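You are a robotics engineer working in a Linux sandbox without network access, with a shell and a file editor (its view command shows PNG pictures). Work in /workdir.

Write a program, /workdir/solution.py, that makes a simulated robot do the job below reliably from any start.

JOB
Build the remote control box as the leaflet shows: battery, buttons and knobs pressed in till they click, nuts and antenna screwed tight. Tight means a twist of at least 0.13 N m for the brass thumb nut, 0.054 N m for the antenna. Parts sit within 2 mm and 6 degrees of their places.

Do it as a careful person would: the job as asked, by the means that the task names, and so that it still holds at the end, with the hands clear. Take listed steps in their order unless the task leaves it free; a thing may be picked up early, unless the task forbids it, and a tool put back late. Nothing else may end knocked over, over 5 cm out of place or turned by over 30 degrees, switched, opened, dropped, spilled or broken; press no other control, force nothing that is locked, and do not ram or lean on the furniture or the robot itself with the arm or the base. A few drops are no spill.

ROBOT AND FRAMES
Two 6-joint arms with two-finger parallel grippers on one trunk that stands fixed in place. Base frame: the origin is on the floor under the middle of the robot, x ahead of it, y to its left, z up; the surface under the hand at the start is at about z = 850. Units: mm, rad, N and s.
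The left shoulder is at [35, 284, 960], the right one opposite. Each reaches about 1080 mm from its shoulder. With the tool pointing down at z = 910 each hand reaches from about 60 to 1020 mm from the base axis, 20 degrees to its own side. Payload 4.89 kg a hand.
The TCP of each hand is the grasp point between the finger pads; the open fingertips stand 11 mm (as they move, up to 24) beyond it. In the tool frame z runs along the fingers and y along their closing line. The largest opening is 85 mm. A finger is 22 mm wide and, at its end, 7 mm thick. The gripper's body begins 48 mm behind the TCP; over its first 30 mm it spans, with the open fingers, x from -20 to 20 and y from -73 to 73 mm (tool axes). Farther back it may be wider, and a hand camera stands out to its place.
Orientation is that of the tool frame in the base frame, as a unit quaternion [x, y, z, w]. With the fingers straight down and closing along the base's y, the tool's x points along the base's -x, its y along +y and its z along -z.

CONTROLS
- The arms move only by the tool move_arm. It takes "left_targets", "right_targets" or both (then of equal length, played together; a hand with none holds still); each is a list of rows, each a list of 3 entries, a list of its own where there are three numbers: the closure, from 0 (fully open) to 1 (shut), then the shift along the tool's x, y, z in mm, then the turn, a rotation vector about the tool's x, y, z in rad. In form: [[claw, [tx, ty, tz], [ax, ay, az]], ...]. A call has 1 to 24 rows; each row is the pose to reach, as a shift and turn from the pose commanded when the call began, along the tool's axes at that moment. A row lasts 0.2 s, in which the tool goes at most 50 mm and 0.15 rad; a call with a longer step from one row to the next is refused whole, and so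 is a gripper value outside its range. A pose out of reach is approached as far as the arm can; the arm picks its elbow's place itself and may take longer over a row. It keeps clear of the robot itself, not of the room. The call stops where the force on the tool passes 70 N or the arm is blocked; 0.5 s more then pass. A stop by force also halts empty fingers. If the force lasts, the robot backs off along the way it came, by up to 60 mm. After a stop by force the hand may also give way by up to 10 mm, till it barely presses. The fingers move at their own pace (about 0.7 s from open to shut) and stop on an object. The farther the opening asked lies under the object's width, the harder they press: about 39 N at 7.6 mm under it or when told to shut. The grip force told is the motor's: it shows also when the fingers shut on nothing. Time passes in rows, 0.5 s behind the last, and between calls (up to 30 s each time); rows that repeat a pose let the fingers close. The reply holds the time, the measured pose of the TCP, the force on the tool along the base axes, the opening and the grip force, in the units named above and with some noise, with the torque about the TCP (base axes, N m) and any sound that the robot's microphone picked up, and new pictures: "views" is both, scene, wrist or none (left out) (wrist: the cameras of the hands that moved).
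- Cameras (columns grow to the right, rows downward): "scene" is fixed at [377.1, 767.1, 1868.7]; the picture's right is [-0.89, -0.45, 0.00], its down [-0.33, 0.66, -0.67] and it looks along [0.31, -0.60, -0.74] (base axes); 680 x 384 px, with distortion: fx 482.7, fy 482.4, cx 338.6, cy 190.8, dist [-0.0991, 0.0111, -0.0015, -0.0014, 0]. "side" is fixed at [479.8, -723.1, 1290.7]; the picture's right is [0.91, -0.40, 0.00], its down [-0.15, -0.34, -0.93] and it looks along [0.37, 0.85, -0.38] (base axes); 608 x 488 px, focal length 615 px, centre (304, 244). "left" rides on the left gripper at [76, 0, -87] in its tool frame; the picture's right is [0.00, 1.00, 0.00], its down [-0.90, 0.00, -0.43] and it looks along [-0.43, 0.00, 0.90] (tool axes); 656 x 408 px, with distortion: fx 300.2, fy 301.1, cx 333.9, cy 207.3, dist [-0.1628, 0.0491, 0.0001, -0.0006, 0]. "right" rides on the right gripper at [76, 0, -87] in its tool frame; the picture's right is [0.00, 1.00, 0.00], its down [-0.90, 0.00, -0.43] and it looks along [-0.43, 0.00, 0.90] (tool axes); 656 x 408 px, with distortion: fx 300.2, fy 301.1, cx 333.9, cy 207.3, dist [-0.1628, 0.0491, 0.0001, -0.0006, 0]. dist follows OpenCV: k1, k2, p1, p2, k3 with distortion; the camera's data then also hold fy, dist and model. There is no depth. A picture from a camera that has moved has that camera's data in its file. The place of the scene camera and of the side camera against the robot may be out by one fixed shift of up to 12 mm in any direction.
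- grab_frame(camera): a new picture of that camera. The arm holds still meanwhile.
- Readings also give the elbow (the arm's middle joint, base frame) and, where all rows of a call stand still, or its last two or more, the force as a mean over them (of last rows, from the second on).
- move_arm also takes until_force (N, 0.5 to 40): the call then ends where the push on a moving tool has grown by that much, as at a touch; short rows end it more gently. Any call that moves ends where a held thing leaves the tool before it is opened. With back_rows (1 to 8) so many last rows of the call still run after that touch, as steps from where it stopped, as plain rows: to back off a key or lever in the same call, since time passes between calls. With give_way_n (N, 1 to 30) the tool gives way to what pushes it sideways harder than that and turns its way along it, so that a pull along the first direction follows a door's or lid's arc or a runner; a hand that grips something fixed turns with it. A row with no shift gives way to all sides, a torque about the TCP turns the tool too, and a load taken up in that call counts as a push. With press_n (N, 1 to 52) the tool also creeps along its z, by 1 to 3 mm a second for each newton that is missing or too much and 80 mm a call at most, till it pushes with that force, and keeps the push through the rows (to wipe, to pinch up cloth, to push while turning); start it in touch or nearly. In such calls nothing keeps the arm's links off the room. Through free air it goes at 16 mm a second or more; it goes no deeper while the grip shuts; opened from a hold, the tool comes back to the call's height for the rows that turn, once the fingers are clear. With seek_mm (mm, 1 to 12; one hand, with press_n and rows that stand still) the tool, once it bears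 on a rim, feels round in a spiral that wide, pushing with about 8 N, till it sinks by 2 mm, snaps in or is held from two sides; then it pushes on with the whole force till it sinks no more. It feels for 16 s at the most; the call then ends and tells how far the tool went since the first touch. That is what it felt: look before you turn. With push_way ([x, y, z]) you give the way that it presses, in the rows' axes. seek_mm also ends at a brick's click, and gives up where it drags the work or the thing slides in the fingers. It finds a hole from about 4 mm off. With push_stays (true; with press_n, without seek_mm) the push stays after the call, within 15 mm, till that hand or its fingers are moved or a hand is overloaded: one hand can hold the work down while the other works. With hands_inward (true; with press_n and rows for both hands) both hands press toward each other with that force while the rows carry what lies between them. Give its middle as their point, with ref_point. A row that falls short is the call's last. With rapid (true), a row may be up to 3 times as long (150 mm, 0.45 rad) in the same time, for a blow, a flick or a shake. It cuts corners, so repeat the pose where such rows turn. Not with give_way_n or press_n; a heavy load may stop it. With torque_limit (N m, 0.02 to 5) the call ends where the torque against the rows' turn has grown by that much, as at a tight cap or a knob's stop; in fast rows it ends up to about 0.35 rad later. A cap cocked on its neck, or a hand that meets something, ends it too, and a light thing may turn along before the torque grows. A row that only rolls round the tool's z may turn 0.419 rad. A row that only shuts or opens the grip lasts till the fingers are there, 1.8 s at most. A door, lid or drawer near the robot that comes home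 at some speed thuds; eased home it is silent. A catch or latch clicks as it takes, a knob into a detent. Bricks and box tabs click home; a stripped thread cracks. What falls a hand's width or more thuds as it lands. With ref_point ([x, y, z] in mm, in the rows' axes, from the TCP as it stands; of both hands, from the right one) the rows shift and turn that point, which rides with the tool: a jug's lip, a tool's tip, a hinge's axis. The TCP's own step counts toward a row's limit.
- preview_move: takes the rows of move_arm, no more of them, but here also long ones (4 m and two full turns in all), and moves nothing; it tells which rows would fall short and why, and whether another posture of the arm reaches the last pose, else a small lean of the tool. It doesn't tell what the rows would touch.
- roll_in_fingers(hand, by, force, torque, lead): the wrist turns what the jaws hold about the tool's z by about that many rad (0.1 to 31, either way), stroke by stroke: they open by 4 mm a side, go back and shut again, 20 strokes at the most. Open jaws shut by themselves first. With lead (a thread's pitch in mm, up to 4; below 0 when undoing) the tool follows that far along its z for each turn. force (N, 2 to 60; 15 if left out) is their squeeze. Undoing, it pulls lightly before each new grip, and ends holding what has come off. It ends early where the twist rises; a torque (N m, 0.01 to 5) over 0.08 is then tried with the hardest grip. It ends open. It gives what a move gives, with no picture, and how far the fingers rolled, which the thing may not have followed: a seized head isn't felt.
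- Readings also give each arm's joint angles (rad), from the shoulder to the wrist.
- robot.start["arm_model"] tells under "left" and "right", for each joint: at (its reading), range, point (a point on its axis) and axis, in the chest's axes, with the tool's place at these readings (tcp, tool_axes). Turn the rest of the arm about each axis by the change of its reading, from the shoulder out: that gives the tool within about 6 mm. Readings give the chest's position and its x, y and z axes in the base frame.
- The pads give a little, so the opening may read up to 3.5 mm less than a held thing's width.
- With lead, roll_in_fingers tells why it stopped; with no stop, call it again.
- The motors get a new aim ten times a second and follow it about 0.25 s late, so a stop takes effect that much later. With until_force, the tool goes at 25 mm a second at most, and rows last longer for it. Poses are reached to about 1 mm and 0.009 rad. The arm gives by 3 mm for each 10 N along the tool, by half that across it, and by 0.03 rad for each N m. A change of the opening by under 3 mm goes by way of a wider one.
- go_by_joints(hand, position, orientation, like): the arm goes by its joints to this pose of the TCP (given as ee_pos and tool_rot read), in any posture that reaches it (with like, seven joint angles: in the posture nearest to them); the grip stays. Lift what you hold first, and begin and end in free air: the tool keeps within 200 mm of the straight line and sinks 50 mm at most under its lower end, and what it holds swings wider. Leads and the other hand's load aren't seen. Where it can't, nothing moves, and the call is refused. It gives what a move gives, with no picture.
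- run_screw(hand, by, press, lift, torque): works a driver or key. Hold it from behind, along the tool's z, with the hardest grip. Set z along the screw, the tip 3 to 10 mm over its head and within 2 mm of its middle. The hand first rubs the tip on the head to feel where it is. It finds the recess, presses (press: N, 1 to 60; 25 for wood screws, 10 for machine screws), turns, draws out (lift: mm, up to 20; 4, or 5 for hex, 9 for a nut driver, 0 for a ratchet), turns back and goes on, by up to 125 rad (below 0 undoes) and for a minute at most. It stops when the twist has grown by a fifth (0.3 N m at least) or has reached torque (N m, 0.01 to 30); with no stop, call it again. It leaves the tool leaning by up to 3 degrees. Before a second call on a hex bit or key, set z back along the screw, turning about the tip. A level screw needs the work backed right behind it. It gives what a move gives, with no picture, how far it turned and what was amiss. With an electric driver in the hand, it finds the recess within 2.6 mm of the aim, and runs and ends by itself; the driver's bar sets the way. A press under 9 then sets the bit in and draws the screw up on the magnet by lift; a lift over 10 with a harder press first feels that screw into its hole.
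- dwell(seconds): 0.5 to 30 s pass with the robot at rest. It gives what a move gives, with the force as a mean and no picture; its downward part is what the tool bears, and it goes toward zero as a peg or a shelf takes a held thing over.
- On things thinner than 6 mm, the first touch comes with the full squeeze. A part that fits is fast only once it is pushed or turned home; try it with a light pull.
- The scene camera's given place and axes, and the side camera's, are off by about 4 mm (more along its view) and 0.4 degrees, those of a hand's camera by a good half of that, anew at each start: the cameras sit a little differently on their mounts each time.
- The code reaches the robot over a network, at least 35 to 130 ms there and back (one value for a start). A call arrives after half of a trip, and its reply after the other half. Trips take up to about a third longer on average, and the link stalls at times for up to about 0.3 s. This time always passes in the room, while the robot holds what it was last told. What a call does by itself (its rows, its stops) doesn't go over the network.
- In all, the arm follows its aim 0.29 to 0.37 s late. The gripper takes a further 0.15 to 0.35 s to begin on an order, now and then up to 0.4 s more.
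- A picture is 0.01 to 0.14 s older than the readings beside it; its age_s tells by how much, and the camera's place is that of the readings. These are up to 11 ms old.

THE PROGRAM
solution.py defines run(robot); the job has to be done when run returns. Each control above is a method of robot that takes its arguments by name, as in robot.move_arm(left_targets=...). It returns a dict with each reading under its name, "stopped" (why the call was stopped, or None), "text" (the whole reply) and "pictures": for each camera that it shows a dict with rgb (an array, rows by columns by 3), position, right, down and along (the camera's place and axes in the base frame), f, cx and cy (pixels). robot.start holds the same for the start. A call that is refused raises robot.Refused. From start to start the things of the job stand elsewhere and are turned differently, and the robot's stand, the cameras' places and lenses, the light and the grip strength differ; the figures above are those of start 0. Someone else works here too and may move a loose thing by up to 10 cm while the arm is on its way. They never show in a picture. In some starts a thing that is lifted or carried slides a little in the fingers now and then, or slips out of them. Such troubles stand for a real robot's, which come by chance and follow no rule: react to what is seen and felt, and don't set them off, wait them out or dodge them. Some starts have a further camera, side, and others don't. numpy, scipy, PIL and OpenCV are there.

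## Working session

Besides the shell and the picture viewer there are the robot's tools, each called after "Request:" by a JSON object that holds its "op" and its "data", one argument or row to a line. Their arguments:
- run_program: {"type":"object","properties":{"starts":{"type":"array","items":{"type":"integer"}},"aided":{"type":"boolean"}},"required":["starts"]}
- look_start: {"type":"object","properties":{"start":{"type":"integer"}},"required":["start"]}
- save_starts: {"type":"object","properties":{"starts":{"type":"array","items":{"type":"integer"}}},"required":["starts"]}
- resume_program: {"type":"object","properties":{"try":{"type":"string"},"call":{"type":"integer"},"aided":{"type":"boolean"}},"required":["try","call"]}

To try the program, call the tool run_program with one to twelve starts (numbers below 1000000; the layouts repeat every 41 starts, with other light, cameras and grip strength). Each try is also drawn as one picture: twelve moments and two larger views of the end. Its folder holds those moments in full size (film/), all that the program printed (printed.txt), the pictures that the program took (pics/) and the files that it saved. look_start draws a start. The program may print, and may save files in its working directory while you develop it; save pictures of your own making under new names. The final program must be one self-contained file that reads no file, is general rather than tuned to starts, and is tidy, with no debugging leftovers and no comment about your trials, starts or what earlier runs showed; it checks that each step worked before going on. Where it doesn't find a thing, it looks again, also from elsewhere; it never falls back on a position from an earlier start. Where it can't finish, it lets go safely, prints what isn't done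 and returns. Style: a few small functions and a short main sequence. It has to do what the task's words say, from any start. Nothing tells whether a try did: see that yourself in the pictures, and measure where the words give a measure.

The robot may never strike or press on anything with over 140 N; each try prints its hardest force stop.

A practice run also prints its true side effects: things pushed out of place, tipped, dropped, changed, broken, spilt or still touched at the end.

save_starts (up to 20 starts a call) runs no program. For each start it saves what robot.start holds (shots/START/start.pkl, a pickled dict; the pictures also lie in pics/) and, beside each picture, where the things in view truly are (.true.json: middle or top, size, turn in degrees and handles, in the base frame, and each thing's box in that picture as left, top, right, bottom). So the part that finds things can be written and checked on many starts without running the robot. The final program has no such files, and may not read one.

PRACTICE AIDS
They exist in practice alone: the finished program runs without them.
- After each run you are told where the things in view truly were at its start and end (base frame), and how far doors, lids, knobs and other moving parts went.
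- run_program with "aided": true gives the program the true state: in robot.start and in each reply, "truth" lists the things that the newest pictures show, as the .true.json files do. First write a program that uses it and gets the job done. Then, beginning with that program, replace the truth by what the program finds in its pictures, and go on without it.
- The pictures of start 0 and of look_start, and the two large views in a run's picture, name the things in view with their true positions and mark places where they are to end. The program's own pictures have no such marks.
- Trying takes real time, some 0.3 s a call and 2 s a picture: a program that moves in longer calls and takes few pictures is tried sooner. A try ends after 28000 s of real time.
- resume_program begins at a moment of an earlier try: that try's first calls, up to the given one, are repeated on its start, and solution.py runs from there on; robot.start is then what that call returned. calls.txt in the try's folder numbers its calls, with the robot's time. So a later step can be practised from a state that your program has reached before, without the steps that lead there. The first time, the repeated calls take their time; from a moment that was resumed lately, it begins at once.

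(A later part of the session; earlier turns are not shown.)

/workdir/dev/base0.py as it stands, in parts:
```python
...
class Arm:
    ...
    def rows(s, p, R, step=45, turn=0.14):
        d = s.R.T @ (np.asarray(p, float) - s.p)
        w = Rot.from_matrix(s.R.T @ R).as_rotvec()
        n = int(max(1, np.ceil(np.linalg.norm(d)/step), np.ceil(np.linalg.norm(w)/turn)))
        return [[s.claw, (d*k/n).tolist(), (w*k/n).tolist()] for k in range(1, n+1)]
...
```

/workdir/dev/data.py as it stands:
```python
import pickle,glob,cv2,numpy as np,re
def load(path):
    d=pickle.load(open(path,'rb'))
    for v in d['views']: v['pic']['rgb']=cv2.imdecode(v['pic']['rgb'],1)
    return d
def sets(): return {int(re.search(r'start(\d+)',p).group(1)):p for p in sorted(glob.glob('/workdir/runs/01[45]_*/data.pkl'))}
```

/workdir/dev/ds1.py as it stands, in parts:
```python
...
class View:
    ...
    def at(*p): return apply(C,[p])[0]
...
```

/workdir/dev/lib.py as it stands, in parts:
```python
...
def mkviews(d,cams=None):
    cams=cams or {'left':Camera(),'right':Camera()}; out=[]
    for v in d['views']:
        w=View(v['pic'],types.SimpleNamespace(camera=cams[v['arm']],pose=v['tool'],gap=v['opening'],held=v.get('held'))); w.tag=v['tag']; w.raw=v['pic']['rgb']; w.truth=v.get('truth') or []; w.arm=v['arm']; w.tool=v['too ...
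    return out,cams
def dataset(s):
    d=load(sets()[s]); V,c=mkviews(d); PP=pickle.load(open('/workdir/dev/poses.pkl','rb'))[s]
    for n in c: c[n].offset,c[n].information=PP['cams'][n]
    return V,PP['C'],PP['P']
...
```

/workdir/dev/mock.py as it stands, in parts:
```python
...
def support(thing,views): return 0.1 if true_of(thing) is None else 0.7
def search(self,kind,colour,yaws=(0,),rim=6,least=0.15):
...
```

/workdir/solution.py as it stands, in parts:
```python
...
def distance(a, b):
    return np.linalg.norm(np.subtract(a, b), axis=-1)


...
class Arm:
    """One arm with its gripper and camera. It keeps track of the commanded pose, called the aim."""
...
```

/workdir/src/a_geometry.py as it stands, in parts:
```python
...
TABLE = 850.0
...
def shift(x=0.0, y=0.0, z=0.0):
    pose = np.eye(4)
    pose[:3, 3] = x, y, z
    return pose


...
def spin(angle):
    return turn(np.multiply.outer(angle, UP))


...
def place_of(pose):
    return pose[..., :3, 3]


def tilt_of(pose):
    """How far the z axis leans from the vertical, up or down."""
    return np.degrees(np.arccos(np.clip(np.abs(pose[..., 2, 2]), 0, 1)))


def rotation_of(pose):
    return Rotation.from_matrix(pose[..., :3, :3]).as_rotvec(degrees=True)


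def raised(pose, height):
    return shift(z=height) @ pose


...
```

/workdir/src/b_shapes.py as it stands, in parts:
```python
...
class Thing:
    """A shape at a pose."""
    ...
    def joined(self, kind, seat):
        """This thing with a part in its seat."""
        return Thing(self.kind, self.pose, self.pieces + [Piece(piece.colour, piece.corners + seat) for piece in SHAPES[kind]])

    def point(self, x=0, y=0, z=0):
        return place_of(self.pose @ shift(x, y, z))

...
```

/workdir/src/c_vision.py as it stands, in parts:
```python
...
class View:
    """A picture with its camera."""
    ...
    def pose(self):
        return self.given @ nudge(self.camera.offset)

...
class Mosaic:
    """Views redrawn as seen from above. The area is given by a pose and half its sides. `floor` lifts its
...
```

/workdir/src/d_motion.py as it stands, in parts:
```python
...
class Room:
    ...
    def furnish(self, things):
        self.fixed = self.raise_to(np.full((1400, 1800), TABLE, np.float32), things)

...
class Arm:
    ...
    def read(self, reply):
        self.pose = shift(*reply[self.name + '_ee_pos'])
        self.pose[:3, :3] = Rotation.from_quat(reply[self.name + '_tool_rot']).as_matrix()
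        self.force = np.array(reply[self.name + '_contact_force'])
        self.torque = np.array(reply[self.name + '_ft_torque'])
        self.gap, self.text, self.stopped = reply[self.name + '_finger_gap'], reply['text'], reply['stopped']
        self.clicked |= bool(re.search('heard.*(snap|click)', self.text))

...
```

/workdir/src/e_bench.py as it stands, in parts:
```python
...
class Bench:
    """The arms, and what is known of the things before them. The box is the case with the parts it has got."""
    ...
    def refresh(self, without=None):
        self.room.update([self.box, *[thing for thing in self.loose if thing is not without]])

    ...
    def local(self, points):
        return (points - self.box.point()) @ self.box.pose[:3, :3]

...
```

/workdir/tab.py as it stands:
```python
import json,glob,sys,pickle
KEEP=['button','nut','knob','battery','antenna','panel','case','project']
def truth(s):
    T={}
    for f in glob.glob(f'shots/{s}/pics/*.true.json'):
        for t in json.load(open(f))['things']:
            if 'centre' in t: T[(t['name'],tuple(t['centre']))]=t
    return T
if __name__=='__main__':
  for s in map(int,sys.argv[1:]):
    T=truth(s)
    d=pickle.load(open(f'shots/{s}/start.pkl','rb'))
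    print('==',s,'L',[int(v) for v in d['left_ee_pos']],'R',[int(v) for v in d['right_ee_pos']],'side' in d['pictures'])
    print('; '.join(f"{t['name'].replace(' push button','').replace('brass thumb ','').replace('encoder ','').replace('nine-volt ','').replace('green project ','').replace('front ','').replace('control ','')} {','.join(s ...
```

```bash
cd /workdir && cat > /tmp/fb.py <<'E'
import os; os.environ['OMP_NUM_THREADS']='1'
exec(open('/workdir/dev/lib.py').read())
import tab
for s in range(40):
    st=pickle.load(open(f'/workdir/shots/{s}/start.pkl','rb'))
    a=[t for t in tab.truth(s).values() if t['name']=='antenna'][0]
    C=shift(*a['centre'][:2],850)@spin(a['yaw'])@shift(-285,-2)
    t=time.time()
    mosaic = Mosaic([View(p) for p in st['pictures'].values()], shift(720, 0, TABLE + BOARD_TOP), (700, 700), 6)
    boards = mosaic.search('board', 'greenish', range(-177, 0, 3), rim=18)
    if not boards: print(s,'none'); continue
    E=np.linalg.inv(C)@boards[0]; print(s,place_of(E)[:2].round(),rotation_of(E)[2].round(),len(boards),round(time.time()-t,1),end=' | ')
E
python3 /tmp/fb.py
```

```text
0 [ 4. -4.] 0.0 720 3.0 | 1 [-1. -1.] -0.0 373 2.5 | 2 [5. 3.] -0.0 409 2.6 | 3 [ 1. -1.] -0.0 817 2.5 | 4 [-2.  6.] -0.0 344 2.2 | 5 [2. 3.] -0.0 946 3.2 | 6 [ 0. -0.] -0.0 484 2.5 | 7 [-3.  3.] -0.0 566 3.6 | 8 [0. 8.] -0.0 716 2.5 | 9 [104.   2.] -0.0 353 3.6 | 10 [4. 0.] 0.0 796 2.5 | 11 [-3.  5.] -0.0 921 2.8 | 12 [2. 3.] -0.0 212 2.6 | 13 [-4.  4.] 0.0 1000 2.5 | 14 [-6.  3.] -0.0 712 2.6 | 15 [-4.  4.] -0.0 899 3.4 | 16 [-1. -1.] -0.0 430 2.2 | 17 [-5.  3.] -0.0 901 2.7 | 18 [5. 3.] -0.0 326 2.8 | 19 [2. 2.] -0.0 927 2.1 | 20 [-3.  6.] -0.0 998 2.4 | 21 [-4. -2.] 0.0 827 2.2 | 22 [-4. -4.] 0.0 810 3.5 | 23 [-2.  8.] -0.0 692 1.9 | 24 [17. -0.] -0.0 396 2.5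 | 25 [-4.  4.] 0.0 1166 3.1 | 26 [-6. -5.] -0.0 963 2.1 | 27 [-1. 10.] -0.0 1013 2.1 | 28 [17. -0.] -0.0 517 3.1 | 29 [-5.  5.] -0.0 556 2.5 | 30 [2. 2.] -0.0 592 2.9 | 31 [95.  3.] -0.0 250 2.9 | 32 [ 4. -4.] -0.0 1153 2.9 | 33 [-4.  0.] 0.0 771 3.0 | 34 [-1. -1.] -0.0 448 2.0 | 35 [-1.  8.] -0.0 451 2.4 | 36 [-5.  3.] -0.0 792 2.5 | 37 [-1.  8.] -0.0 866 2.4 | 38 [-1. -0.] -0.0 714 2.5 | 39 [2. 2.] 0.0 1125 2.7 | 
```

```bash
cd /workdir && cat > /tmp/fc.py <<'E'
import os; os.environ['OMP_NUM_THREADS']='1'
exec(open('/workdir/dev/lib.py').read())
for s in sets():
    V0,C,P=dataset(s); old={n:[v for v in V0 if v.arm==n][0].camera.offset for n in ('left','right')}
    V,c=mkviews(load(sets()[s]))
    box=Thing('case',C@shift(60,8)@spin(2)); views=[v for v in V if v.tag=='caseL'][1:2]
    guesses = Mosaic(views, raised(box.pose, 14), (260, 110), 2).search('case', 'green')
    cases = [fit(box.at(raised(pose, -14)), views, [8, 8, 0, 0, 0, 4], (16, 12, 8, 5, 3)) for pose in guesses[:3]]
    sup=[round(support(k,views),2) for k in cases]; box=cases[np.argmax(sup)]
    out=f'{s} coarse {sup} {place_of(np.linalg.inv(C)@box.pose)[:2]}'
    for tag,n in (('caseL','left'),('caseR','right')):
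        views=[v for v in V if v.tag==tag]
        box=fit(box, views, [3, 3, 0, 0, 0, 1.5], (12, 8, 5, 3, 2, 2), calibrate=True); E=np.linalg.inv(C)@box.pose
        out+=f' {n} {support(box,views):.2f} {place_of(E)[:2]} {rotation_of(E)[2]:.1f}'
    views=[v for v in V if v.tag=='panelfar']; centre=box.pose@shift(-210,-20,26)
    fx=[Thing('furniture', box.pose), *[Thing('leaflet', box.pose @ shift(x) @ LEAFLET) for x in (-50,50)]]
    mosaic = Mosaic(views, centre, (260, 240), 3, hidden=fx)
    panels = [Thing('panel', pose @ spin(flip)) for pose in mosaic.search('panel', 'navy', range(0, 180, 6), rim=9)[:2] for flip in (0, 180)]
    panels = [fit(panel, views, [10, 10, 8, 10, 10, 8], (16, 16, 12, 12, 8, 8, 5, 3)) for panel in panels]
    sup=[round(support(k,views),2) for k in panels]; out+=f'\n   panel {sup}'
    if panels:
        p=panels[np.argmax(sup)]; views=[v for v in V if v.tag=='panel'][::2]
        q=fit(p,views,[5,5,5,5,5,5],(12,8,5,3,2,2))
        for x in (p,q): E=np.linalg.inv(P)@x.pose; out+=f' {place_of(E)} {rotation_of(E)}'
        out+=f' {support(q,views):.2f}'
    print(out)
E
python3 /tmp/fc.py
```

```text
30 coarse [0.62] [ 3.82 -0.19] left 0.68 [ 0.65 -0.05] -0.1 right 0.72 [ 0.13 -0.14] -0.1
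   panel [0.46, 0.09, 0.1, 0.12] [-0.22 -0.53 -1.92] [1.47 0.61 0.48] [-0.39  0.15 -2.95] [0.57 0.05 0.22] 0.58
0 coarse [0.48] [ 1.05 -2.22] left 0.73 [-0.15 -0.45] -0.2 right 0.64 [-0.   -0.13] -0.2
   panel [0.45, 0.13, 0.14, 0.1] [ 0.41 -0.23  2.1 ] [-0.77  0.61 -0.22] [ 0.86 -0.81  2.42] [ 0.8   0.65 -0.04] 0.69
14 coarse [0.68] [-1.07  2.08] left 0.72 [-0.25 -0.11] 0.1 right 0.70 [ 0.08 -0.09] -0.2
   panel [0.6, 0.09, 0.13, 0.11] [ 0.74  0.8  -3.08] [ 0.74 -0.07  0.26] [ 0.52  0.72 -3.22] [0.43 0.05 0.34] 0.70
15 coarse [0.73, 0.05, 0.04] [1.25 0.18] left 0.76 [-0.26  0.12] -0.1 right 0.78 [0.21 0.  ] -0.0
   panel [0.11, 0.58, 0.09, 0.17] [ 0.2  -0.08 -1.17] [-0.09  0.14  0.07] [ 0.34 -0.12 -0.71] [0.31 0.11 0.17] 0.66
21 coarse [0.57] [ 1.92 -1.79] left 0.74 [-0.18 -0.01] -0.1 right 0.66 [0.11 0.02] -0.1
   panel [0.61, 0.14, 0.1, 0.12] [-0.23 -0.23 -3.03] [0.41 0.35 0.32] [ 0.19 -0.05 -3.15] [0.23 0.66 0.43] 0.69
22 coarse [0.55] [-1.34  0.73] left 0.72 [0.19 0.44] -0.1 right 0.73 [ 0.08 -0.02] -0.1
   panel [0.6, 0.16, 0.31, 0.12] [ 0.56 -0.26  0.7 ] [0.44 0.08 0.23] [ 0.3  -0.36  1.  ] [0.46 0.29 0.38] 0.69
27 coarse [0.38] [0.98 1.55] left 0.63 [ 0.15 -0.67] 0.0 right 0.72 [ 0.17 -0.05] -0.1
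   panel [0.54, 0.11, 0.14, 0.1] [-0.02  0.36 -1.48] [-0.01  0.19  0.14] [-0.29  0.55 -1.53] [ 0.04 -0.03 -0.02] 0.56
3 coarse [0.59] [ 1.85 -0.82] left 0.78 [0.22 0.62] 0.1 right 0.79 [0.17 0.06] -0.0
   panel [0.53, 0.13, 0.14, 0.07] [-0.08  0.03 -3.51] [ 1.29 -0.18  0.15] [-0.11  0.18 -3.79] [0.64 0.25 0.27] 0.63
4 coarse [0.25] [2.15 3.31] left 0.66 [-0.41  0.1 ] -0.1 right 0.69 [ 0.07 -0.12] -0.1
   panel [0.12, 0.52, 0.07, 0.14] [ 0.43 -0.62 -4.89] [-0.41 -1.02  0.37] [ 0.22 -0.87 -6.15] [-0.38  0.07  0.22] 0.56
8 coarse [0.68] [0.18 1.37] left 0.66 [0.77 0.07] 0.0 right 0.72 [ 0.2  -0.02] -0.0
   panel [0.64, 0.17, 0.12, 0.1] [-0.22 -1.06  3.27] [0.23 0.63 0.41] [ 0.35 -0.29  2.98] [0.03 0.48 0.4 ] 0.67
```

```bash
cd /workdir && cat >> /tmp/fc.py <<'E'
    import tab
    t=[t for t in tab.truth(s).values() if 'panel' in t['name']]
    t=t or [t for v in V for t in v.truth if 'panel' in t['name'] and 'centre' in t]
    print('      truth err new',q.point(0,0,7.5)-t[0]['centre'],'old',place_of(P@shift(0,0,7.5))-t[0]['centre'],'tilt',tilt_of(q.pose).round(1),t[0]['tilt'],'cam',c['left'].offset,old['left'],np.sqrt(np.diag(np.linalg.inv(c['left'].information))))
E
python3 /tmp/fc.py | grep truth
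```

```text
      truth err new [ 0.24 -0.   -1.37] old [-0.08 -0.2   1.58] tilt 0.7 0 cam [0.57 2.34 2.62 0.05 0.07 0.02] [ 0.83  1.41  2.6  -0.25  0.02  0.01] [0.4  0.34 0.07 0.08 0.11 0.18]
      truth err new [ 0.84 -0.35 -0.53] old [ 0.47  0.56 -3.1 ] tilt 11.8 12 cam [ 1.04  2.66 -2.13 -0.05  0.02 -0.01] [ 0.96  2.97 -2.05 -0.02  0.11 -0.28] [0.4  0.34 0.07 0.08 0.11 0.18]
      truth err new [ 0.69 -0.94 -1.26] old [ 0.24 -0.48  2.  ] tilt 9.6 10 cam [ 1.34 -0.72  0.48  0.29  0.09  0.08] [ 0.88 -0.45  0.38  0.29  0.2   0.08] [0.41 0.32 0.07 0.07 0.11 0.17]
      truth err new [-0.51 -0.67 -0.79] old [-0.6  -0.97 -0.04] tilt 12.3 12 cam [ 1.98  0.93 -0.26  0.16 -0.09 -0.05] [ 1.69  1.26 -0.41  0.18  0.01 -0.09] [0.39 0.32 0.07 0.07 0.11 0.17]
      truth err new [ 0.71  0.15 -1.05] old [0.8  0.46 2.09] tilt 0.2 0 cam [ 1.19  1.66  2.94 -0.01 -0.07 -0.04] [ 1.82  1.18  2.81 -0.15 -0.24  0.13] [0.39 0.32 0.07 0.07 0.11 0.18]
      truth err new [ 0.34 -0.2  -0.63] old [ 0.76  0.12 -1.63] tilt 0.5 0 cam [ 0.38  0.55 -2.35  0.2  -0.32 -0.15] [-0.3   0.77 -2.35  0.2  -0.12 -0.18] [0.41 0.32 0.07 0.08 0.11 0.18]
      truth err new [ 0.69  0.75 -0.87] old [0.1  0.94 0.66] tilt 0.3 0 cam [1.75 0.42 2.51 0.36 0.03 0.11] [ 1.48 -0.13  2.47  0.17  0.13 -0.01] [0.41 0.29 0.08 0.07 0.12 0.15]
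      truth err new [-0.36 -0.12 -1.14] old [-0.48 -0.1   2.65] tilt 0.7 0 cam [ 1.62  1.29  2.66  0.08 -0.13 -0.09] [ 1.47  0.97  2.75 -0.09 -0.07 -0.15] [0.37 0.33 0.07 0.08 0.11 0.18]
      truth err new [-0.17 -1.4   0.09] old [-0.41 -1.31  6.3 ] tilt 9.7 10 cam [2.37 0.45 5.85 0.16 0.2  0.03] [ 2.13  0.37  5.61  0.05  0.26 -0.02] [0.39 0.34 0.07 0.08 0.11 0.18]
      truth err new [-0.15  0.58 -0.49] old [ 0.5   0.62 -3.44] tilt 8.1 8 cam [-0.09  0.63 -1.24  0.29  0.26  0.13] [ 1.29 -1.3  -1.1  -0.16 -0.11  0.19] [0.41 0.34 0.08 0.08 0.12 0.16]
```

```bash
cd /workdir && ls runs/015_start0 runs/015_start0/pics | head -30; head -12 runs/015_start0/calls.txt | cut -c1-200; cat runs/015_start0/pics/$(ls runs/015_start0/pics | grep json | sed -n 8p) | head -c 900; df -h . | tail -1; grep -h "heard" runs/0*/log.txt | head -3 | cut -c1-600; cat dev/base1.py | head -40
```

```text
runs/015_start0:
calls.txt
data.pkl
film
film.png
log.txt
pics
printed.txt
solution.py

runs/015_start0/pics:
000_left.json
000_left.png
000_right.json
000_right.png
000_scene.json
000_scene.png
000_side.json
000_side.png
004_left.json
004_left.png
006_left.json
006_left.png
009_left.json
009_left.png
011_left.json
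011_left.png
013_left.json
013_left.png
016_left.json
1 2.9 s move_arm
2 6.0 s move_arm
3 6.1 s grab_frame
4 8.5 s move_arm
5 8.7 s grab_frame
6 12.2 s move_arm
7 12.3 s grab_frame
8 15.2 s move_arm
9 15.3 s grab_frame
10 16.9 s move_arm
11 17.0 s grab_frame
12 19.5 s move_arm
{"position": [734.4, 340.7, 1150.2], "right": [0.1207, 0.9927, 0.0011], "down": [0.8943, -0.1093, 0.4339], "along": [0.4308, -0.0514, -0.901], "f": 300.2, "cx": 333.9, "cy": 207.3, "fy": 301.1, "dist": [-0.1628, 0.0491, 0.0001, -0.0006, 0], "model": "radial", "age_s": 0.044}/dev/vda        252G  2.1G   80G   3% /
  t 207.4 p [584.7  95.2 940.2] rv [0.2 0.  0.2] f [0.1 1.  1.5] tq [ 0.   -0.01 -0.01] gap 1.7 0.1 heard: snap | stopped in row 1 (right hand): the held thing left the tool; the commanded pose is now the measured one
seek t 429.9 p [582.5  20.3 938.7] rv [-0.2 -0.3  0.1] f [-0.3 -0.3  0.2] tq [-0.03 -0.02 -0.03] gap 20.1 28.8 the right tool went since the first touch: [-3.6, 0.6, -10.0] | heard: snap | stopped in row 2 (right hand): it sank and bears again, or is held from two sides; the commanded pose is now the measured one
import numpy as np, cv2, pickle
from scipy.spatial.transform import Rotation as Rot
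np.set_printoptions(precision=2,suppress=True,linewidth=200)
DOWN = np.diag([-1.0, 1.0, -1.0]); UP=np.array([0,0,1.])
CAM = np.array([76.0, 0, -87])
LOG=open('log.txt','w')
def log(*a): print(*a,file=LOG,flush=True)
def rz(a): return Rot.from_euler('z', a, degrees=True).as_matrix()
def ry(a): return Rot.from_euler('y', a, degrees=True).as_matrix()
def rx(a): return Rot.from_euler('x', a, degrees=True).as_matrix()
def tool(yaw,pitch=0): return rz(yaw)@ry(-pitch)@DOWN
def extra(r): return ' | '.join(l for l in r['text'].split('\n') if not l.startswith(('left_','right_','chest','clock','left joints','right joints','truth')))
def tip(g): return 11+np.sqrt(57**2-(g/2-5)**2)-43
class Arm:
    def __init__(s, robot, name):
        s.robot, s.name = robot, name
        s.take(robot.start); s.sync()
        s.claw = 1.0 if robot.start[name+'_finger_force']>5 else max(0,1-s.gap/85)
    def sync(s): s.cp,s.cR=s.p.copy(),s.R.copy()
    def take(s, r):
        s.r = r
        s.p = np.array(r[s.name+'_ee_pos'], float)
        s.R = Rot.from_quat(r[s.name+'_tool_rot']).as_matrix()
        s.f = np.array(r[s.name+'_contact_force']); s.gap = r[s.name+'_finger_gap']; s.t=np.array(r[s.name+'_ft_torque'])
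        return r
    def say(s,tag): log(tag,'t',s.r['clock'],'p',s.p,'rv',np.degrees(Rot.from_matrix(s.R@DOWN.T).as_rotvec()).round(1),'f',s.f,'tq',s.t,'gap',s.gap,s.r[s.name+'_finger_force'],extra(s.r).replace('the force on the tool changed by as much as was asked; the commanded pose now lies on the row\'s line, as far along as the tool got','FORCE'))
    def call(s, rows, **kw):
        return s.take(s.robot.move_arm(**{s.name+'_targets': rows}, **kw))
    def go(s, p, R=None, step=45, turn=0.14, hold=0, **kw):
        R = s.cR if R is None else R
        while True:
            d = s.cR.T @ (np.asarray(p, float) - s.cp); w = Rot.from_matrix(s.cR.T @ R).as_rotvec()
            n = int(max(1, np.ceil(np.linalg.norm(d)/step), np.ceil(np.linalg.norm(w)/turn))); m=min(n,24)
            rows=[[s.claw, (d*k/n).tolist(), (w*k/n).tolist()] for k in range(1, m+1)]
            r = s.call((rows+rows[-1:]*hold)[:24], **kw)
            if 'out of reach' in r['text']: s.say('SHORT'); raise RuntimeError('short')
            if r['stopped']: s.sync(); return r
            s.cp=s.cp+s.cR@d*m/n; s.cR=s.cR@Rot.from_rotvec(w*m/n).as_matrix()
            if m==n: return r
    def fine(s,p,R=None):
```

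```bash
cd /workdir && cat > dev/hook.py <<'E'


# ================================================================ development hook
import pickle, time, traceback, base64, zlib
np.set_printoptions(precision=2, suppress=True, linewidth=220)
LOG = open('log.txt', 'w')
class Dev: calls = FIRST_CALL; clock = 0.0; depth = 0; truth = {}; bench = None; views = []; states = {}
class Budget(BaseException): pass
def log(*a): print(*a, file=LOG, flush=True)
_print = print
def print(*a, **k):
    _print(*a, **k)
    if 'file' not in k: log('!!', *a)
def extra(r):
    t = ' | '.join(l for l in r['text'].split('\n') if l and not l.startswith(('left_', 'right_', 'chest', 'clock', 'left joints', 'right joints', 'truth')))
    return re.sub("the force on the tool changed by as much as was asked.*?got", 'TOUCH', t).replace('; the commanded pose is now the measured one', '')[:260]
class Spy:
    def __init__(s, robot): s.r = robot; s.start = robot.start; s.Refused = robot.Refused
    def move_arm(s, **k):
        if Dev.clock > BUDGET: raise Budget
        Dev.calls += 1; r = s.r.move_arm(**k); Dev.clock = r['clock']
        n = 'left' if 'left_targets' in k else 'right'; rows = k[n + '_targets']; p = np.array(r[n + '_ee_pos']); b = Dev.bench
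        R = Rotation.from_quat(r[n + '_tool_rot']).as_matrix()
        log(f"   #{Dev.calls} t{r['clock']:.0f} {n[0]} {len(rows)}r c{rows[-1][0]:.2f}", {a: v for a, v in k.items() if 'targets' not in a and a != 'push_way'} or '',
            'p', (b.local(p) + [0, 0, 850] if b and b.box else p).round(1), f'tilt {np.degrees(np.arccos(min(1, -R[2, 2]))):.1f} yaw {np.degrees(np.arctan2(R[1, 1], R[0, 1])):.0f}',
            'f', np.array(r[n + '_contact_force']), 'tz', r[n + '_ft_torque'][2], 'gap', r[n + '_finger_gap'], r[n + '_finger_force'], extra(r))
        return r
    def grab_frame(s, **k):
        Dev.calls += 1; r = s.r.grab_frame(**k); Dev.truth = [t for t in r.get('truth') or [] if 'centre' in t]
        return r
def kind_of(name):
    return {'brass thumb nut': 'nut', 'encoder knob': 'knob', 'nine-volt battery': 'battery', 'front panel': 'panel', 'antenna': 'antenna', 'control case': 'case'}.get(name, name.replace(' push', '') if 'push button' in name else None)
def told(t):
    c = t.at(np.eye(4)).corners; mid = t.point(*(c.min(0) + c.max(0)) / 2); out = f'{t.kind} {Dev.bench.local(t.point()).round(1)} tilt {tilt_of(t.pose):.0f}'
    same = [u for u in Dev.truth if kind_of(u['name']) == t.kind]
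    if same:
        u = min(same, key=lambda u: distance(u['centre'], mid)); out += f" (err {(mid - u['centre']).round(1)} true tilt {u.get('tilt')})"
    return out
_look = Arm.look
def look(arm):
    v = _look(arm); b = Dev.bench
    Dev.views.append(dict(call=Dev.calls, arm=arm.name, tool=arm.pose.copy(), gap=arm.gap, offset=arm.camera.offset.copy(), truth=Dev.truth, box=b.box.pose.copy(), seats=len(b.seats),
                          held=arm.held and (arm.held.kind, arm.held.pose.copy()), loose=[(t.kind, t.pose.copy()) for t in b.loose]))
    log(f'   #{Dev.calls} look {arm.name}'); return v
Arm.look = look
def snapshot(b):
    return dict(box=b.box.pose, seats=list(b.seats), fixtures=[(t.kind, t.pose) for t in b.fixtures], loose=[(t.kind, t.pose) for t in b.loose],
                arms={a.name: dict(offset=a.camera.offset, information=a.camera.information, aim=a.aim, opening=a.opening) for a in (b.left, b.right)})
def restore(b, st):
    b.furnish(st['box'], ()); b.fixtures = [Thing(*t) for t in st['fixtures']]; b.room.furnish([Thing('board', b.box.pose), *b.fixtures]); b.loose = [Thing(*t) for t in st['loose']]
    for (kind, seat), _ in zip(STEPS, st['seats']):
        b.box = (Thing('closed case', b.box.pose) if kind == 'panel' else b.box).joined(kind, seat); b.seats.append(seat)
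    for a in (b.left, b.right):
        d = st['arms'][a.name]; a.camera.offset, a.camera.information, a.aim, a.opening = d['offset'], d['information'], d['aim'], d['opening']
    b.refresh(); del STEPS[:len(b.seats)]
def dump(): pickle.dump(dict(views=Dev.views, states=Dev.states), open('dev.pkl', 'wb'))
def traced(name, after=None):
    f = globals()[name]
    def g(*a, **k):
        t, c = time.process_time(), Dev.clock
        if name == 'install':
            if len(a[0].seats) >= STOP_AFTER: raise Budget
            Dev.states[Dev.calls] = snapshot(a[0]); dump()
        log(f'> {name} #{Dev.calls} t{c:.0f}', *[x for x in a if isinstance(x, (str, tuple)) and not isinstance(x, Plan)])
        r = f(*a, **k)
        log(f'< {name} +{Dev.clock - c:.0f}s cpu {time.process_time() - t:.1f}', after(r, *a) if after else '')
        return r
    globals()[name] = g
_support = support
def support(thing, views):
    r = _support(thing, views)
    if sys._getframe(1).f_code.co_name in ('line_up', 'pick', 'check_panel', 'measure_box', 'look_closely', 'find_leaflet', 'is_seated', 'sight'):
        log('     support', sys._getframe(1).f_code.co_name, told(thing), round(r, 2))
    return r
import sys
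for n in ('find_case', 'measure_box', 'install', 'pick', 'insert', 'press_home', 'start_thread', 'screw_on', 'put_down', 'check_panel', 'recover'):
    if n in globals(): traced(n)
for n in ('survey', 'find_panel'): traced(n, lambda r, b, *a: '; '.join(told(t) for t in b.loose))
traced('look_closely', lambda r, b, g: r[0] and told(r[0]))
traced('next_move', lambda r, *a: r[0].arm and f'{r[0].arm.name} cost {r[0].cost:.0f} direct {r[1]} tilt {tilt_of(r[0].pick):.0f}/{tilt_of(r[0].put):.0f} opening {r[0].opening}')
traced('line_up', lambda r, b, arm, seat: f'move {(place_of(r) - place_of(arm.aim)).round(2)} box {b.box.point().round(2)} held at {place_of(arm.held.pose).round(1)}')
_init = Bench.__init__
def init(b, robot):
    _init(b, robot); Dev.bench = b
    if STATE: restore(b, pickle.loads(zlib.decompress(base64.b64decode(STATE))))
Bench.__init__ = init
if STATE: find_case = lambda bench: None
_run = run
def run(robot):
    try: _run(Spy(robot))
    except Budget: log('budget reached')
    except Exception: log(traceback.format_exc()); _print(traceback.format_exc()[-600:])
    finally: dump(); _print('clock', Dev.clock, 'cpu', round(time.process_time()))
E
cat > build.py <<'E'
"""build.py final | build.py dev [stop_after] [budget] [try call]"""
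import sys,glob,pickle,zlib,base64
src=''.join(open(f).read() for f in sorted(glob.glob('/workdir/src/*.py')))
if sys.argv[1]=='dev':
    a=sys.argv[2:]; stop=int(a[0]) if a else 99; budget=float(a[1]) if len(a)>1 else 2500; state,call=None,0
    if len(a)>2:
        call=int(a[3]); st=pickle.load(open(f'/workdir/runs/{a[2]}/dev.pkl','rb'))['states'][call]; state=base64.b64encode(zlib.compress(pickle.dumps(st))).decode()
    src+=f'\nSTOP_AFTER, BUDGET, FIRST_CALL, STATE = {stop}, {budget}, {call}, {state!r}\n'+open('/workdir/dev/hook.py').read()
open('/workdir/solution.py','w').write(src); print(len(src.split('\n')),'lines')
E
python3 build.py dev 2 260 && cd /tmp && python3 -c "
import sys; sys.path.insert(0,'/workdir'); import solution; print('ok')"; cd /workdir; (OMP_NUM_THREADS=1 nohup python3 dev/mock.py $(seq 1 39) > /tmp/mock_all.txt 2>&1 &)
```

```text
1349 lines
ok
```

Request:
{"op": "run_program", "data": {
  "starts": [33,0,8,14],
  "aided": true
}}

```text
start 33: the program ran to its end; ended at 140 s after 69 calls; force stops 0; side effects: none; picture: runs/016_start33/film.png
truly, at the start (base frame, mm): front panel middle [578.0, 280.0, 884.0], turned -90.0 degrees; nine-volt battery middle [520.0, -202.0, 868.0], turned -86.0 degrees; brass thumb nut middle [511.0, -101.0, 865.0], turned 137.0 degrees; brass thumb nut middle [809.0, -228.0, 856.0], turned 47.0 degrees; green push button middle [654.0, -322.0, 864.0], turned 131.0 degrees; yellow push button middle [584.0, -118.0, 873.0], turned 145.0 degrees; red push button middle [721.0, -176.0, 864.0], turned -117.0 degrees; blue push button middle [747.0, -298.0, 864.0], turned -25.0 degrees; encoder knob middle [624.0, -164.0, 867.0], turned 94.0 degrees; encoder knob middle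 [516.0, -274.0, 858.0], turned -159.0 degrees; encoder knob middle [650.0, -59.0, 867.0], turned -130.0 degrees; antenna middle [580.0, -215.0, 892.0], turned -90.0 degrees; control case middle [578.0, 70.0, 886.0], turned -90.0 degrees; green project board middle [578.0, 70.0, 861.0], turned -90.0 degrees; remote control leaflet middle [778.0, 70.0, 983.0], turned -90.0 degrees; battery pack middle [591.0, 462.0, 896.0], turned -90.0 degrees
truly, at the end (base frame, mm): front panel middle [578.0, 69.0, 916.0], turned -90.0 degrees; nine-volt battery middle [570.0, 30.0, 872.0], turned -90.0 degrees; brass thumb nut middle [511.0, -101.0, 865.0], turned 137.0 degrees; brass thumb nut middle [809.0, -228.0, 856.0], turned 47.0 degrees; green push button middle [654.0, -322.0, 864.0], turned 131.0 degrees; yellow push button middle [584.0, -118.0, 873.0], turned 145.0 degrees; red push button middle [721.0, -176.0, 864.0], turned -117.0 degrees; blue push button middle [747.0, -298.0, 864.0], turned -25.0 degrees; encoder knob middle [624.0, -164.0, 867.0], turned 94.0 degrees; encoder knob middle [516.0, -274.0, 858.0], turned -159.0 degrees; encoder knob middle [650.0, -59.0, 867.0], turned -130.0 degrees; antenna middle [580.0, -215.0, 892.0], turned -90.0 degrees; control case middle [578.0, 70.0, 886.0], turned -90.0 degrees; green project board middle [578.0, 70.0, 861.0], turned -90.0 degrees; remote control leaflet middle [778.0, 70.0, 983.0], turned -90.0 degrees; fifth-lowest-row fifth-from-left drawer middle [969.0, 70.0, 1112.0], slid to 0.0 (shut 0.0, open 118.0)
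truly, parts that move: fifth-lowest-row fifth-from-left drawer slides from 0 (shut) to 118 (open) mm: 0 at the start, 0 to 0 on the way, 0 at the end; sweep button slides from 0 (shut) to 3 (open) mm: -0 at the start, -0 to -0 on the way, -0 at the end; servo tester switch turns from -12 (shut) to 12 (open) degrees: -12 at the start, -12 to -12 on the way, -12 at the end; servo horn turns from -92 (shut) to 92 (open) degrees: -0 at the start, -0 to -0 on the way, -0 at the end; servo angle dial turns from -90 (shut) to 90 (open) degrees: -0 at the start, -0 to -0 on the way, -0 at the end; bottom-row far-right drawer slides from 0 (shut) to 118 (open) mm: 0 at the start, 0 to 0 on the way, 0 at the end
clock 140.2 cpu 46

start 0: the program ran to its end; ended at 141 s after 69 calls; force stops 0; side effects: none; picture: runs/016_start0/film.png
truly, at the start (base frame, mm): front panel middle [758.0, 302.0, 881.0], turned -2.0 degrees; nine-volt battery middle [760.0, -179.0, 868.0], turned -19.0 degrees; brass thumb nut middle [1052.0, -189.0, 856.0], turned 122.0 degrees; brass thumb nut middle [847.0, -10.0, 865.0], turned -79.0 degrees; green push button middle [789.0, -45.0, 873.0], turned -4.0 degrees; yellow push button middle [890.0, -15.0, 873.0], turned -90.0 degrees; red push button middle [899.0, -144.0, 873.0], turned -165.0 degrees; blue push button middle [989.0, -184.0, 864.0], turned 25.0 degrees; encoder knob middle [849.0, -313.0, 858.0], turned 49.0 degrees; encoder knob middle [799.0, -287.0, 858.0], turned 163.0 degrees; encoder knob middle [875.0, -204.0, 858.0], turned -4.0 degrees; antenna middle [830.0, -165.0, 892.0], turned -90.0 degrees; control case middle [828.0, 120.0, 886.0], turned -90.0 degrees; green project board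 middle [828.0, 120.0, 861.0], turned -90.0 degrees
truly, at the end (base frame, mm): front panel middle [828.0, 119.0, 916.0], turned -90.0 degrees; nine-volt battery middle [820.0, 79.0, 872.0], turned -90.0 degrees; brass thumb nut middle [1052.0, -189.0, 856.0], turned 122.0 degrees; brass thumb nut middle [847.0, -10.0, 865.0], turned -79.0 degrees; green push button middle [789.0, -45.0, 873.0], turned -4.0 degrees; yellow push button middle [890.0, -15.0, 873.0], turned -90.0 degrees; red push button middle [899.0, -144.0, 873.0], turned -165.0 degrees; blue push button middle [989.0, -184.0, 864.0], turned 25.0 degrees; encoder knob middle [849.0, -313.0, 858.0], turned 49.0 degrees; encoder knob middle [799.0, -287.0, 858.0], turned 163.0 degrees; encoder knob middle [875.0, -204.0, 858.0], turned -4.0 degrees; antenna middle [830.0, -165.0, 892.0], turned -90.0 degrees; control case middle [828.0, 119.0, 886.0], turned -90.0 degrees; green project board middle [828.0, 120.0, 861.0], turned -90.0 degrees; remote control leaflet middle [1030.0, 126.0, 983.0], turned -90.0 degrees; third-lowest-row centre-right drawer middle [1218.0, 90.0, 1011.0], slid to 0.0 (shut 0.0, open 118.0)
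truly, parts that move: fourth-lowest-row fifth-from-left drawer slides from 0 (shut) to 118 (open) mm: 0 at the start, 0 to 0 on the way, 0 at the end; third-lowest-row centre-right drawer slides from 0 (shut) to 118 (open) mm: 0 at the start, 0 to 0 on the way, 0 at the end; sweep button slides from 0 (shut) to 3 (open) mm: -0 at the start, -0 to -0 on the way, -0 at the end; servo tester switch turns from -12 (shut) to 12 (open) degrees: -12 at the start, -12 to -12 on the way, -12 at the end; servo angle dial turns from -90 (shut) to 90 (open) degrees: -0 at the start, -0 to -0 on the way, -0 at the end; fourth-lowest-row far-right drawer slides from 0 (shut) to 118 (open) mm: 0 at the start, 0 to 0 on the way, 0 at the end; fifth-lowest-row far-right drawer slides from 0 (shut) to 118 (open) mm: 4 at the start, 4 to 4 on the way, 4 at the end; motors drawer slides from 0 (shut) to 118 (open) mm: 0 at the start, 0 to 0 on the way, 0 at the end
clock 141.3 cpu 36

start 8: the program ran to its end; ended at 262 s after 72 calls; force stops 0; side effects: none; picture: runs/016_start8/film.png
truly, at the start (base frame, mm): front panel middle [916.0, 136.0, 881.0], turned -100.0 degrees; nine-volt battery middle [533.0, -256.0, 864.0], turned -30.0 degrees; brass thumb nut middle [769.0, -406.0, 856.0], turned -152.0 degrees; brass thumb nut middle [651.0, -175.0, 865.0], turned -168.0 degrees; green push button middle [689.0, -286.0, 873.0], turned -135.0 degrees; yellow push button middle [561.0, -402.0, 864.0], turned 168.0 degrees; red push button middle [725.0, -251.0, 873.0], turned -135.0 degrees; blue push button middle [582.0, -306.0, 864.0], turned -163.0 degrees; encoder knob middle [667.0, -392.0, 858.0], turned -161.0 degrees; encoder knob middle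 [655.0, -239.0, 867.0], turned 125.0 degrees; encoder knob middle [698.0, -335.0, 862.0], turned 155.0 degrees; antenna middle [612.0, -279.0, 892.0], turned -135.0 degrees; control case middle [812.0, -76.0, 886.0], turned -135.0 degrees; green project board middle [812.0, -76.0, 861.0], turned -135.0 degrees
truly, at the end (base frame, mm): front panel middle [916.0, 136.0, 881.0], turned -100.0 degrees; nine-volt battery middle [533.0, -256.0, 864.0], turned -30.0 degrees; brass thumb nut middle [769.0, -406.0, 856.0], turned -152.0 degrees; brass thumb nut middle [651.0, -175.0, 865.0], turned -168.0 degrees; green push button middle [689.0, -286.0, 873.0], turned -135.0 degrees; yellow push button middle [561.0, -402.0, 864.0], turned 168.0 degrees; red push button middle [725.0, -251.0, 873.0], turned -135.0 degrees; blue push button middle [582.0, -306.0, 864.0], turned -163.0 degrees; encoder knob middle [667.0, -392.0, 858.0], turned -161.0 degrees; encoder knob middle [655.0, -239.0, 867.0], turned 125.0 degrees; encoder knob middle [698.0, -335.0, 862.0], turned 155.0 degrees; antenna middle [612.0, -279.0, 892.0], turned -135.0 degrees
truly, parts that move: sweep button slides from 0 (shut) to 3 (open) mm: -0 at the start, -0 to -0 on the way, -0 at the end; fourth-lowest-row far-right drawer slides from 0 (shut) to 118 (open) mm: 0 at the start, 0 to 0 on the way, 0 at the end; fifth-lowest-row far-right drawer slides from 0 (shut) to 118 (open) mm: 4 at the start, 4 to 4 on the way, 4 at the end; motors drawer slides from 0 (shut) to 118 (open) mm: 0 at the start, 0 to 0 on the way, 0 at the end
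trouble: the left arm was stopped: out of reach
trouble: the left arm was stopped: out of reach
trouble: the left arm was stopped: out of reach
trouble: the left arm was stopped: out of reach
clock 261.6 cpu 110

start 14: the program ran to its end; ended at 165 s after 71 calls; force stops 0; side effects: none; picture: runs/016_start14/film.png
truly, at the start (base frame, mm): front panel middle [957.0, 236.0, 881.0], turned -55.0 degrees; nine-volt battery middle [550.0, -204.0, 859.0], turned 86.0 degrees; brass thumb nut middle [641.0, -112.0, 865.0], turned -86.0 degrees; brass thumb nut middle [690.0, -124.0, 865.0], turned 58.0 degrees; green push button middle [789.0, -308.0, 864.0], turned 176.0 degrees; yellow push button middle [692.0, -49.0, 873.0], turned -147.0 degrees; red push button middle [736.0, -344.0, 864.0], turned -26.0 degrees; blue push button middle [721.0, -89.0, 873.0], turned 118.0 degrees; encoder knob middle [982.0, 70.0, 867.0], turned -70.0 degrees; encoder knob middle [720.0, -162.0, 867.0], turned 71.0 degrees; encoder knob middle [630.0, -211.0, 858.0], turned 69.0 degrees; antenna middle [647.0, -173.0, 892.0], turned -135.0 degrees
truly, at the end (base frame, mm): front panel middle [847.0, 29.0, 916.0], turned -135.0 degrees; nine-volt battery middle [813.0, 7.0, 872.0], turned -135.0 degrees; brass thumb nut middle [641.0, -112.0, 865.0], turned -86.0 degrees; brass thumb nut middle [690.0, -124.0, 865.0], turned 58.0 degrees; green push button middle [789.0, -308.0, 864.0], turned 176.0 degrees; yellow push button middle [692.0, -49.0, 873.0], turned -147.0 degrees; red push button middle [736.0, -344.0, 864.0], turned -26.0 degrees; blue push button middle [721.0, -89.0, 873.0], turned 118.0 degrees; encoder knob middle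 [982.0, 70.0, 867.0], turned -70.0 degrees; encoder knob middle [720.0, -163.0, 867.0], turned 71.0 degrees; encoder knob middle [630.0, -211.0, 858.0], turned 69.0 degrees; antenna middle [647.0, -173.0, 892.0], turned -135.0 degrees; control case middle [847.0, 29.0, 886.0], turned -135.0 degrees; green project board middle [847.0, 30.0, 861.0], turned -135.0 degrees; remote control leaflet middle [988.0, -111.0, 983.0], turned -135.0 degrees; wide printed plate middle [1077.0, -242.0, 1000.0], turned -135.0 degrees
truly, parts that move: sweep button slides from 0 (shut) to 3 (open) mm: -0 at the start, -0 to -0 on the way, -0 at the end; fourth-lowest-row far-right drawer slides from 0 (shut) to 118 (open) mm: 0 at the start, 0 to 0 on the way, 0 at the end; fifth-lowest-row far-right drawer slides from 0 (shut) to 118 (open) mm: 4 at the start, 4 to 4 on the way, 4 at the end; servo tester switch turns from -12 (shut) to 12 (open) degrees: -12 at the start, -12 to -12 on the way, -12 at the end
clock 164.4 cpu 56
```

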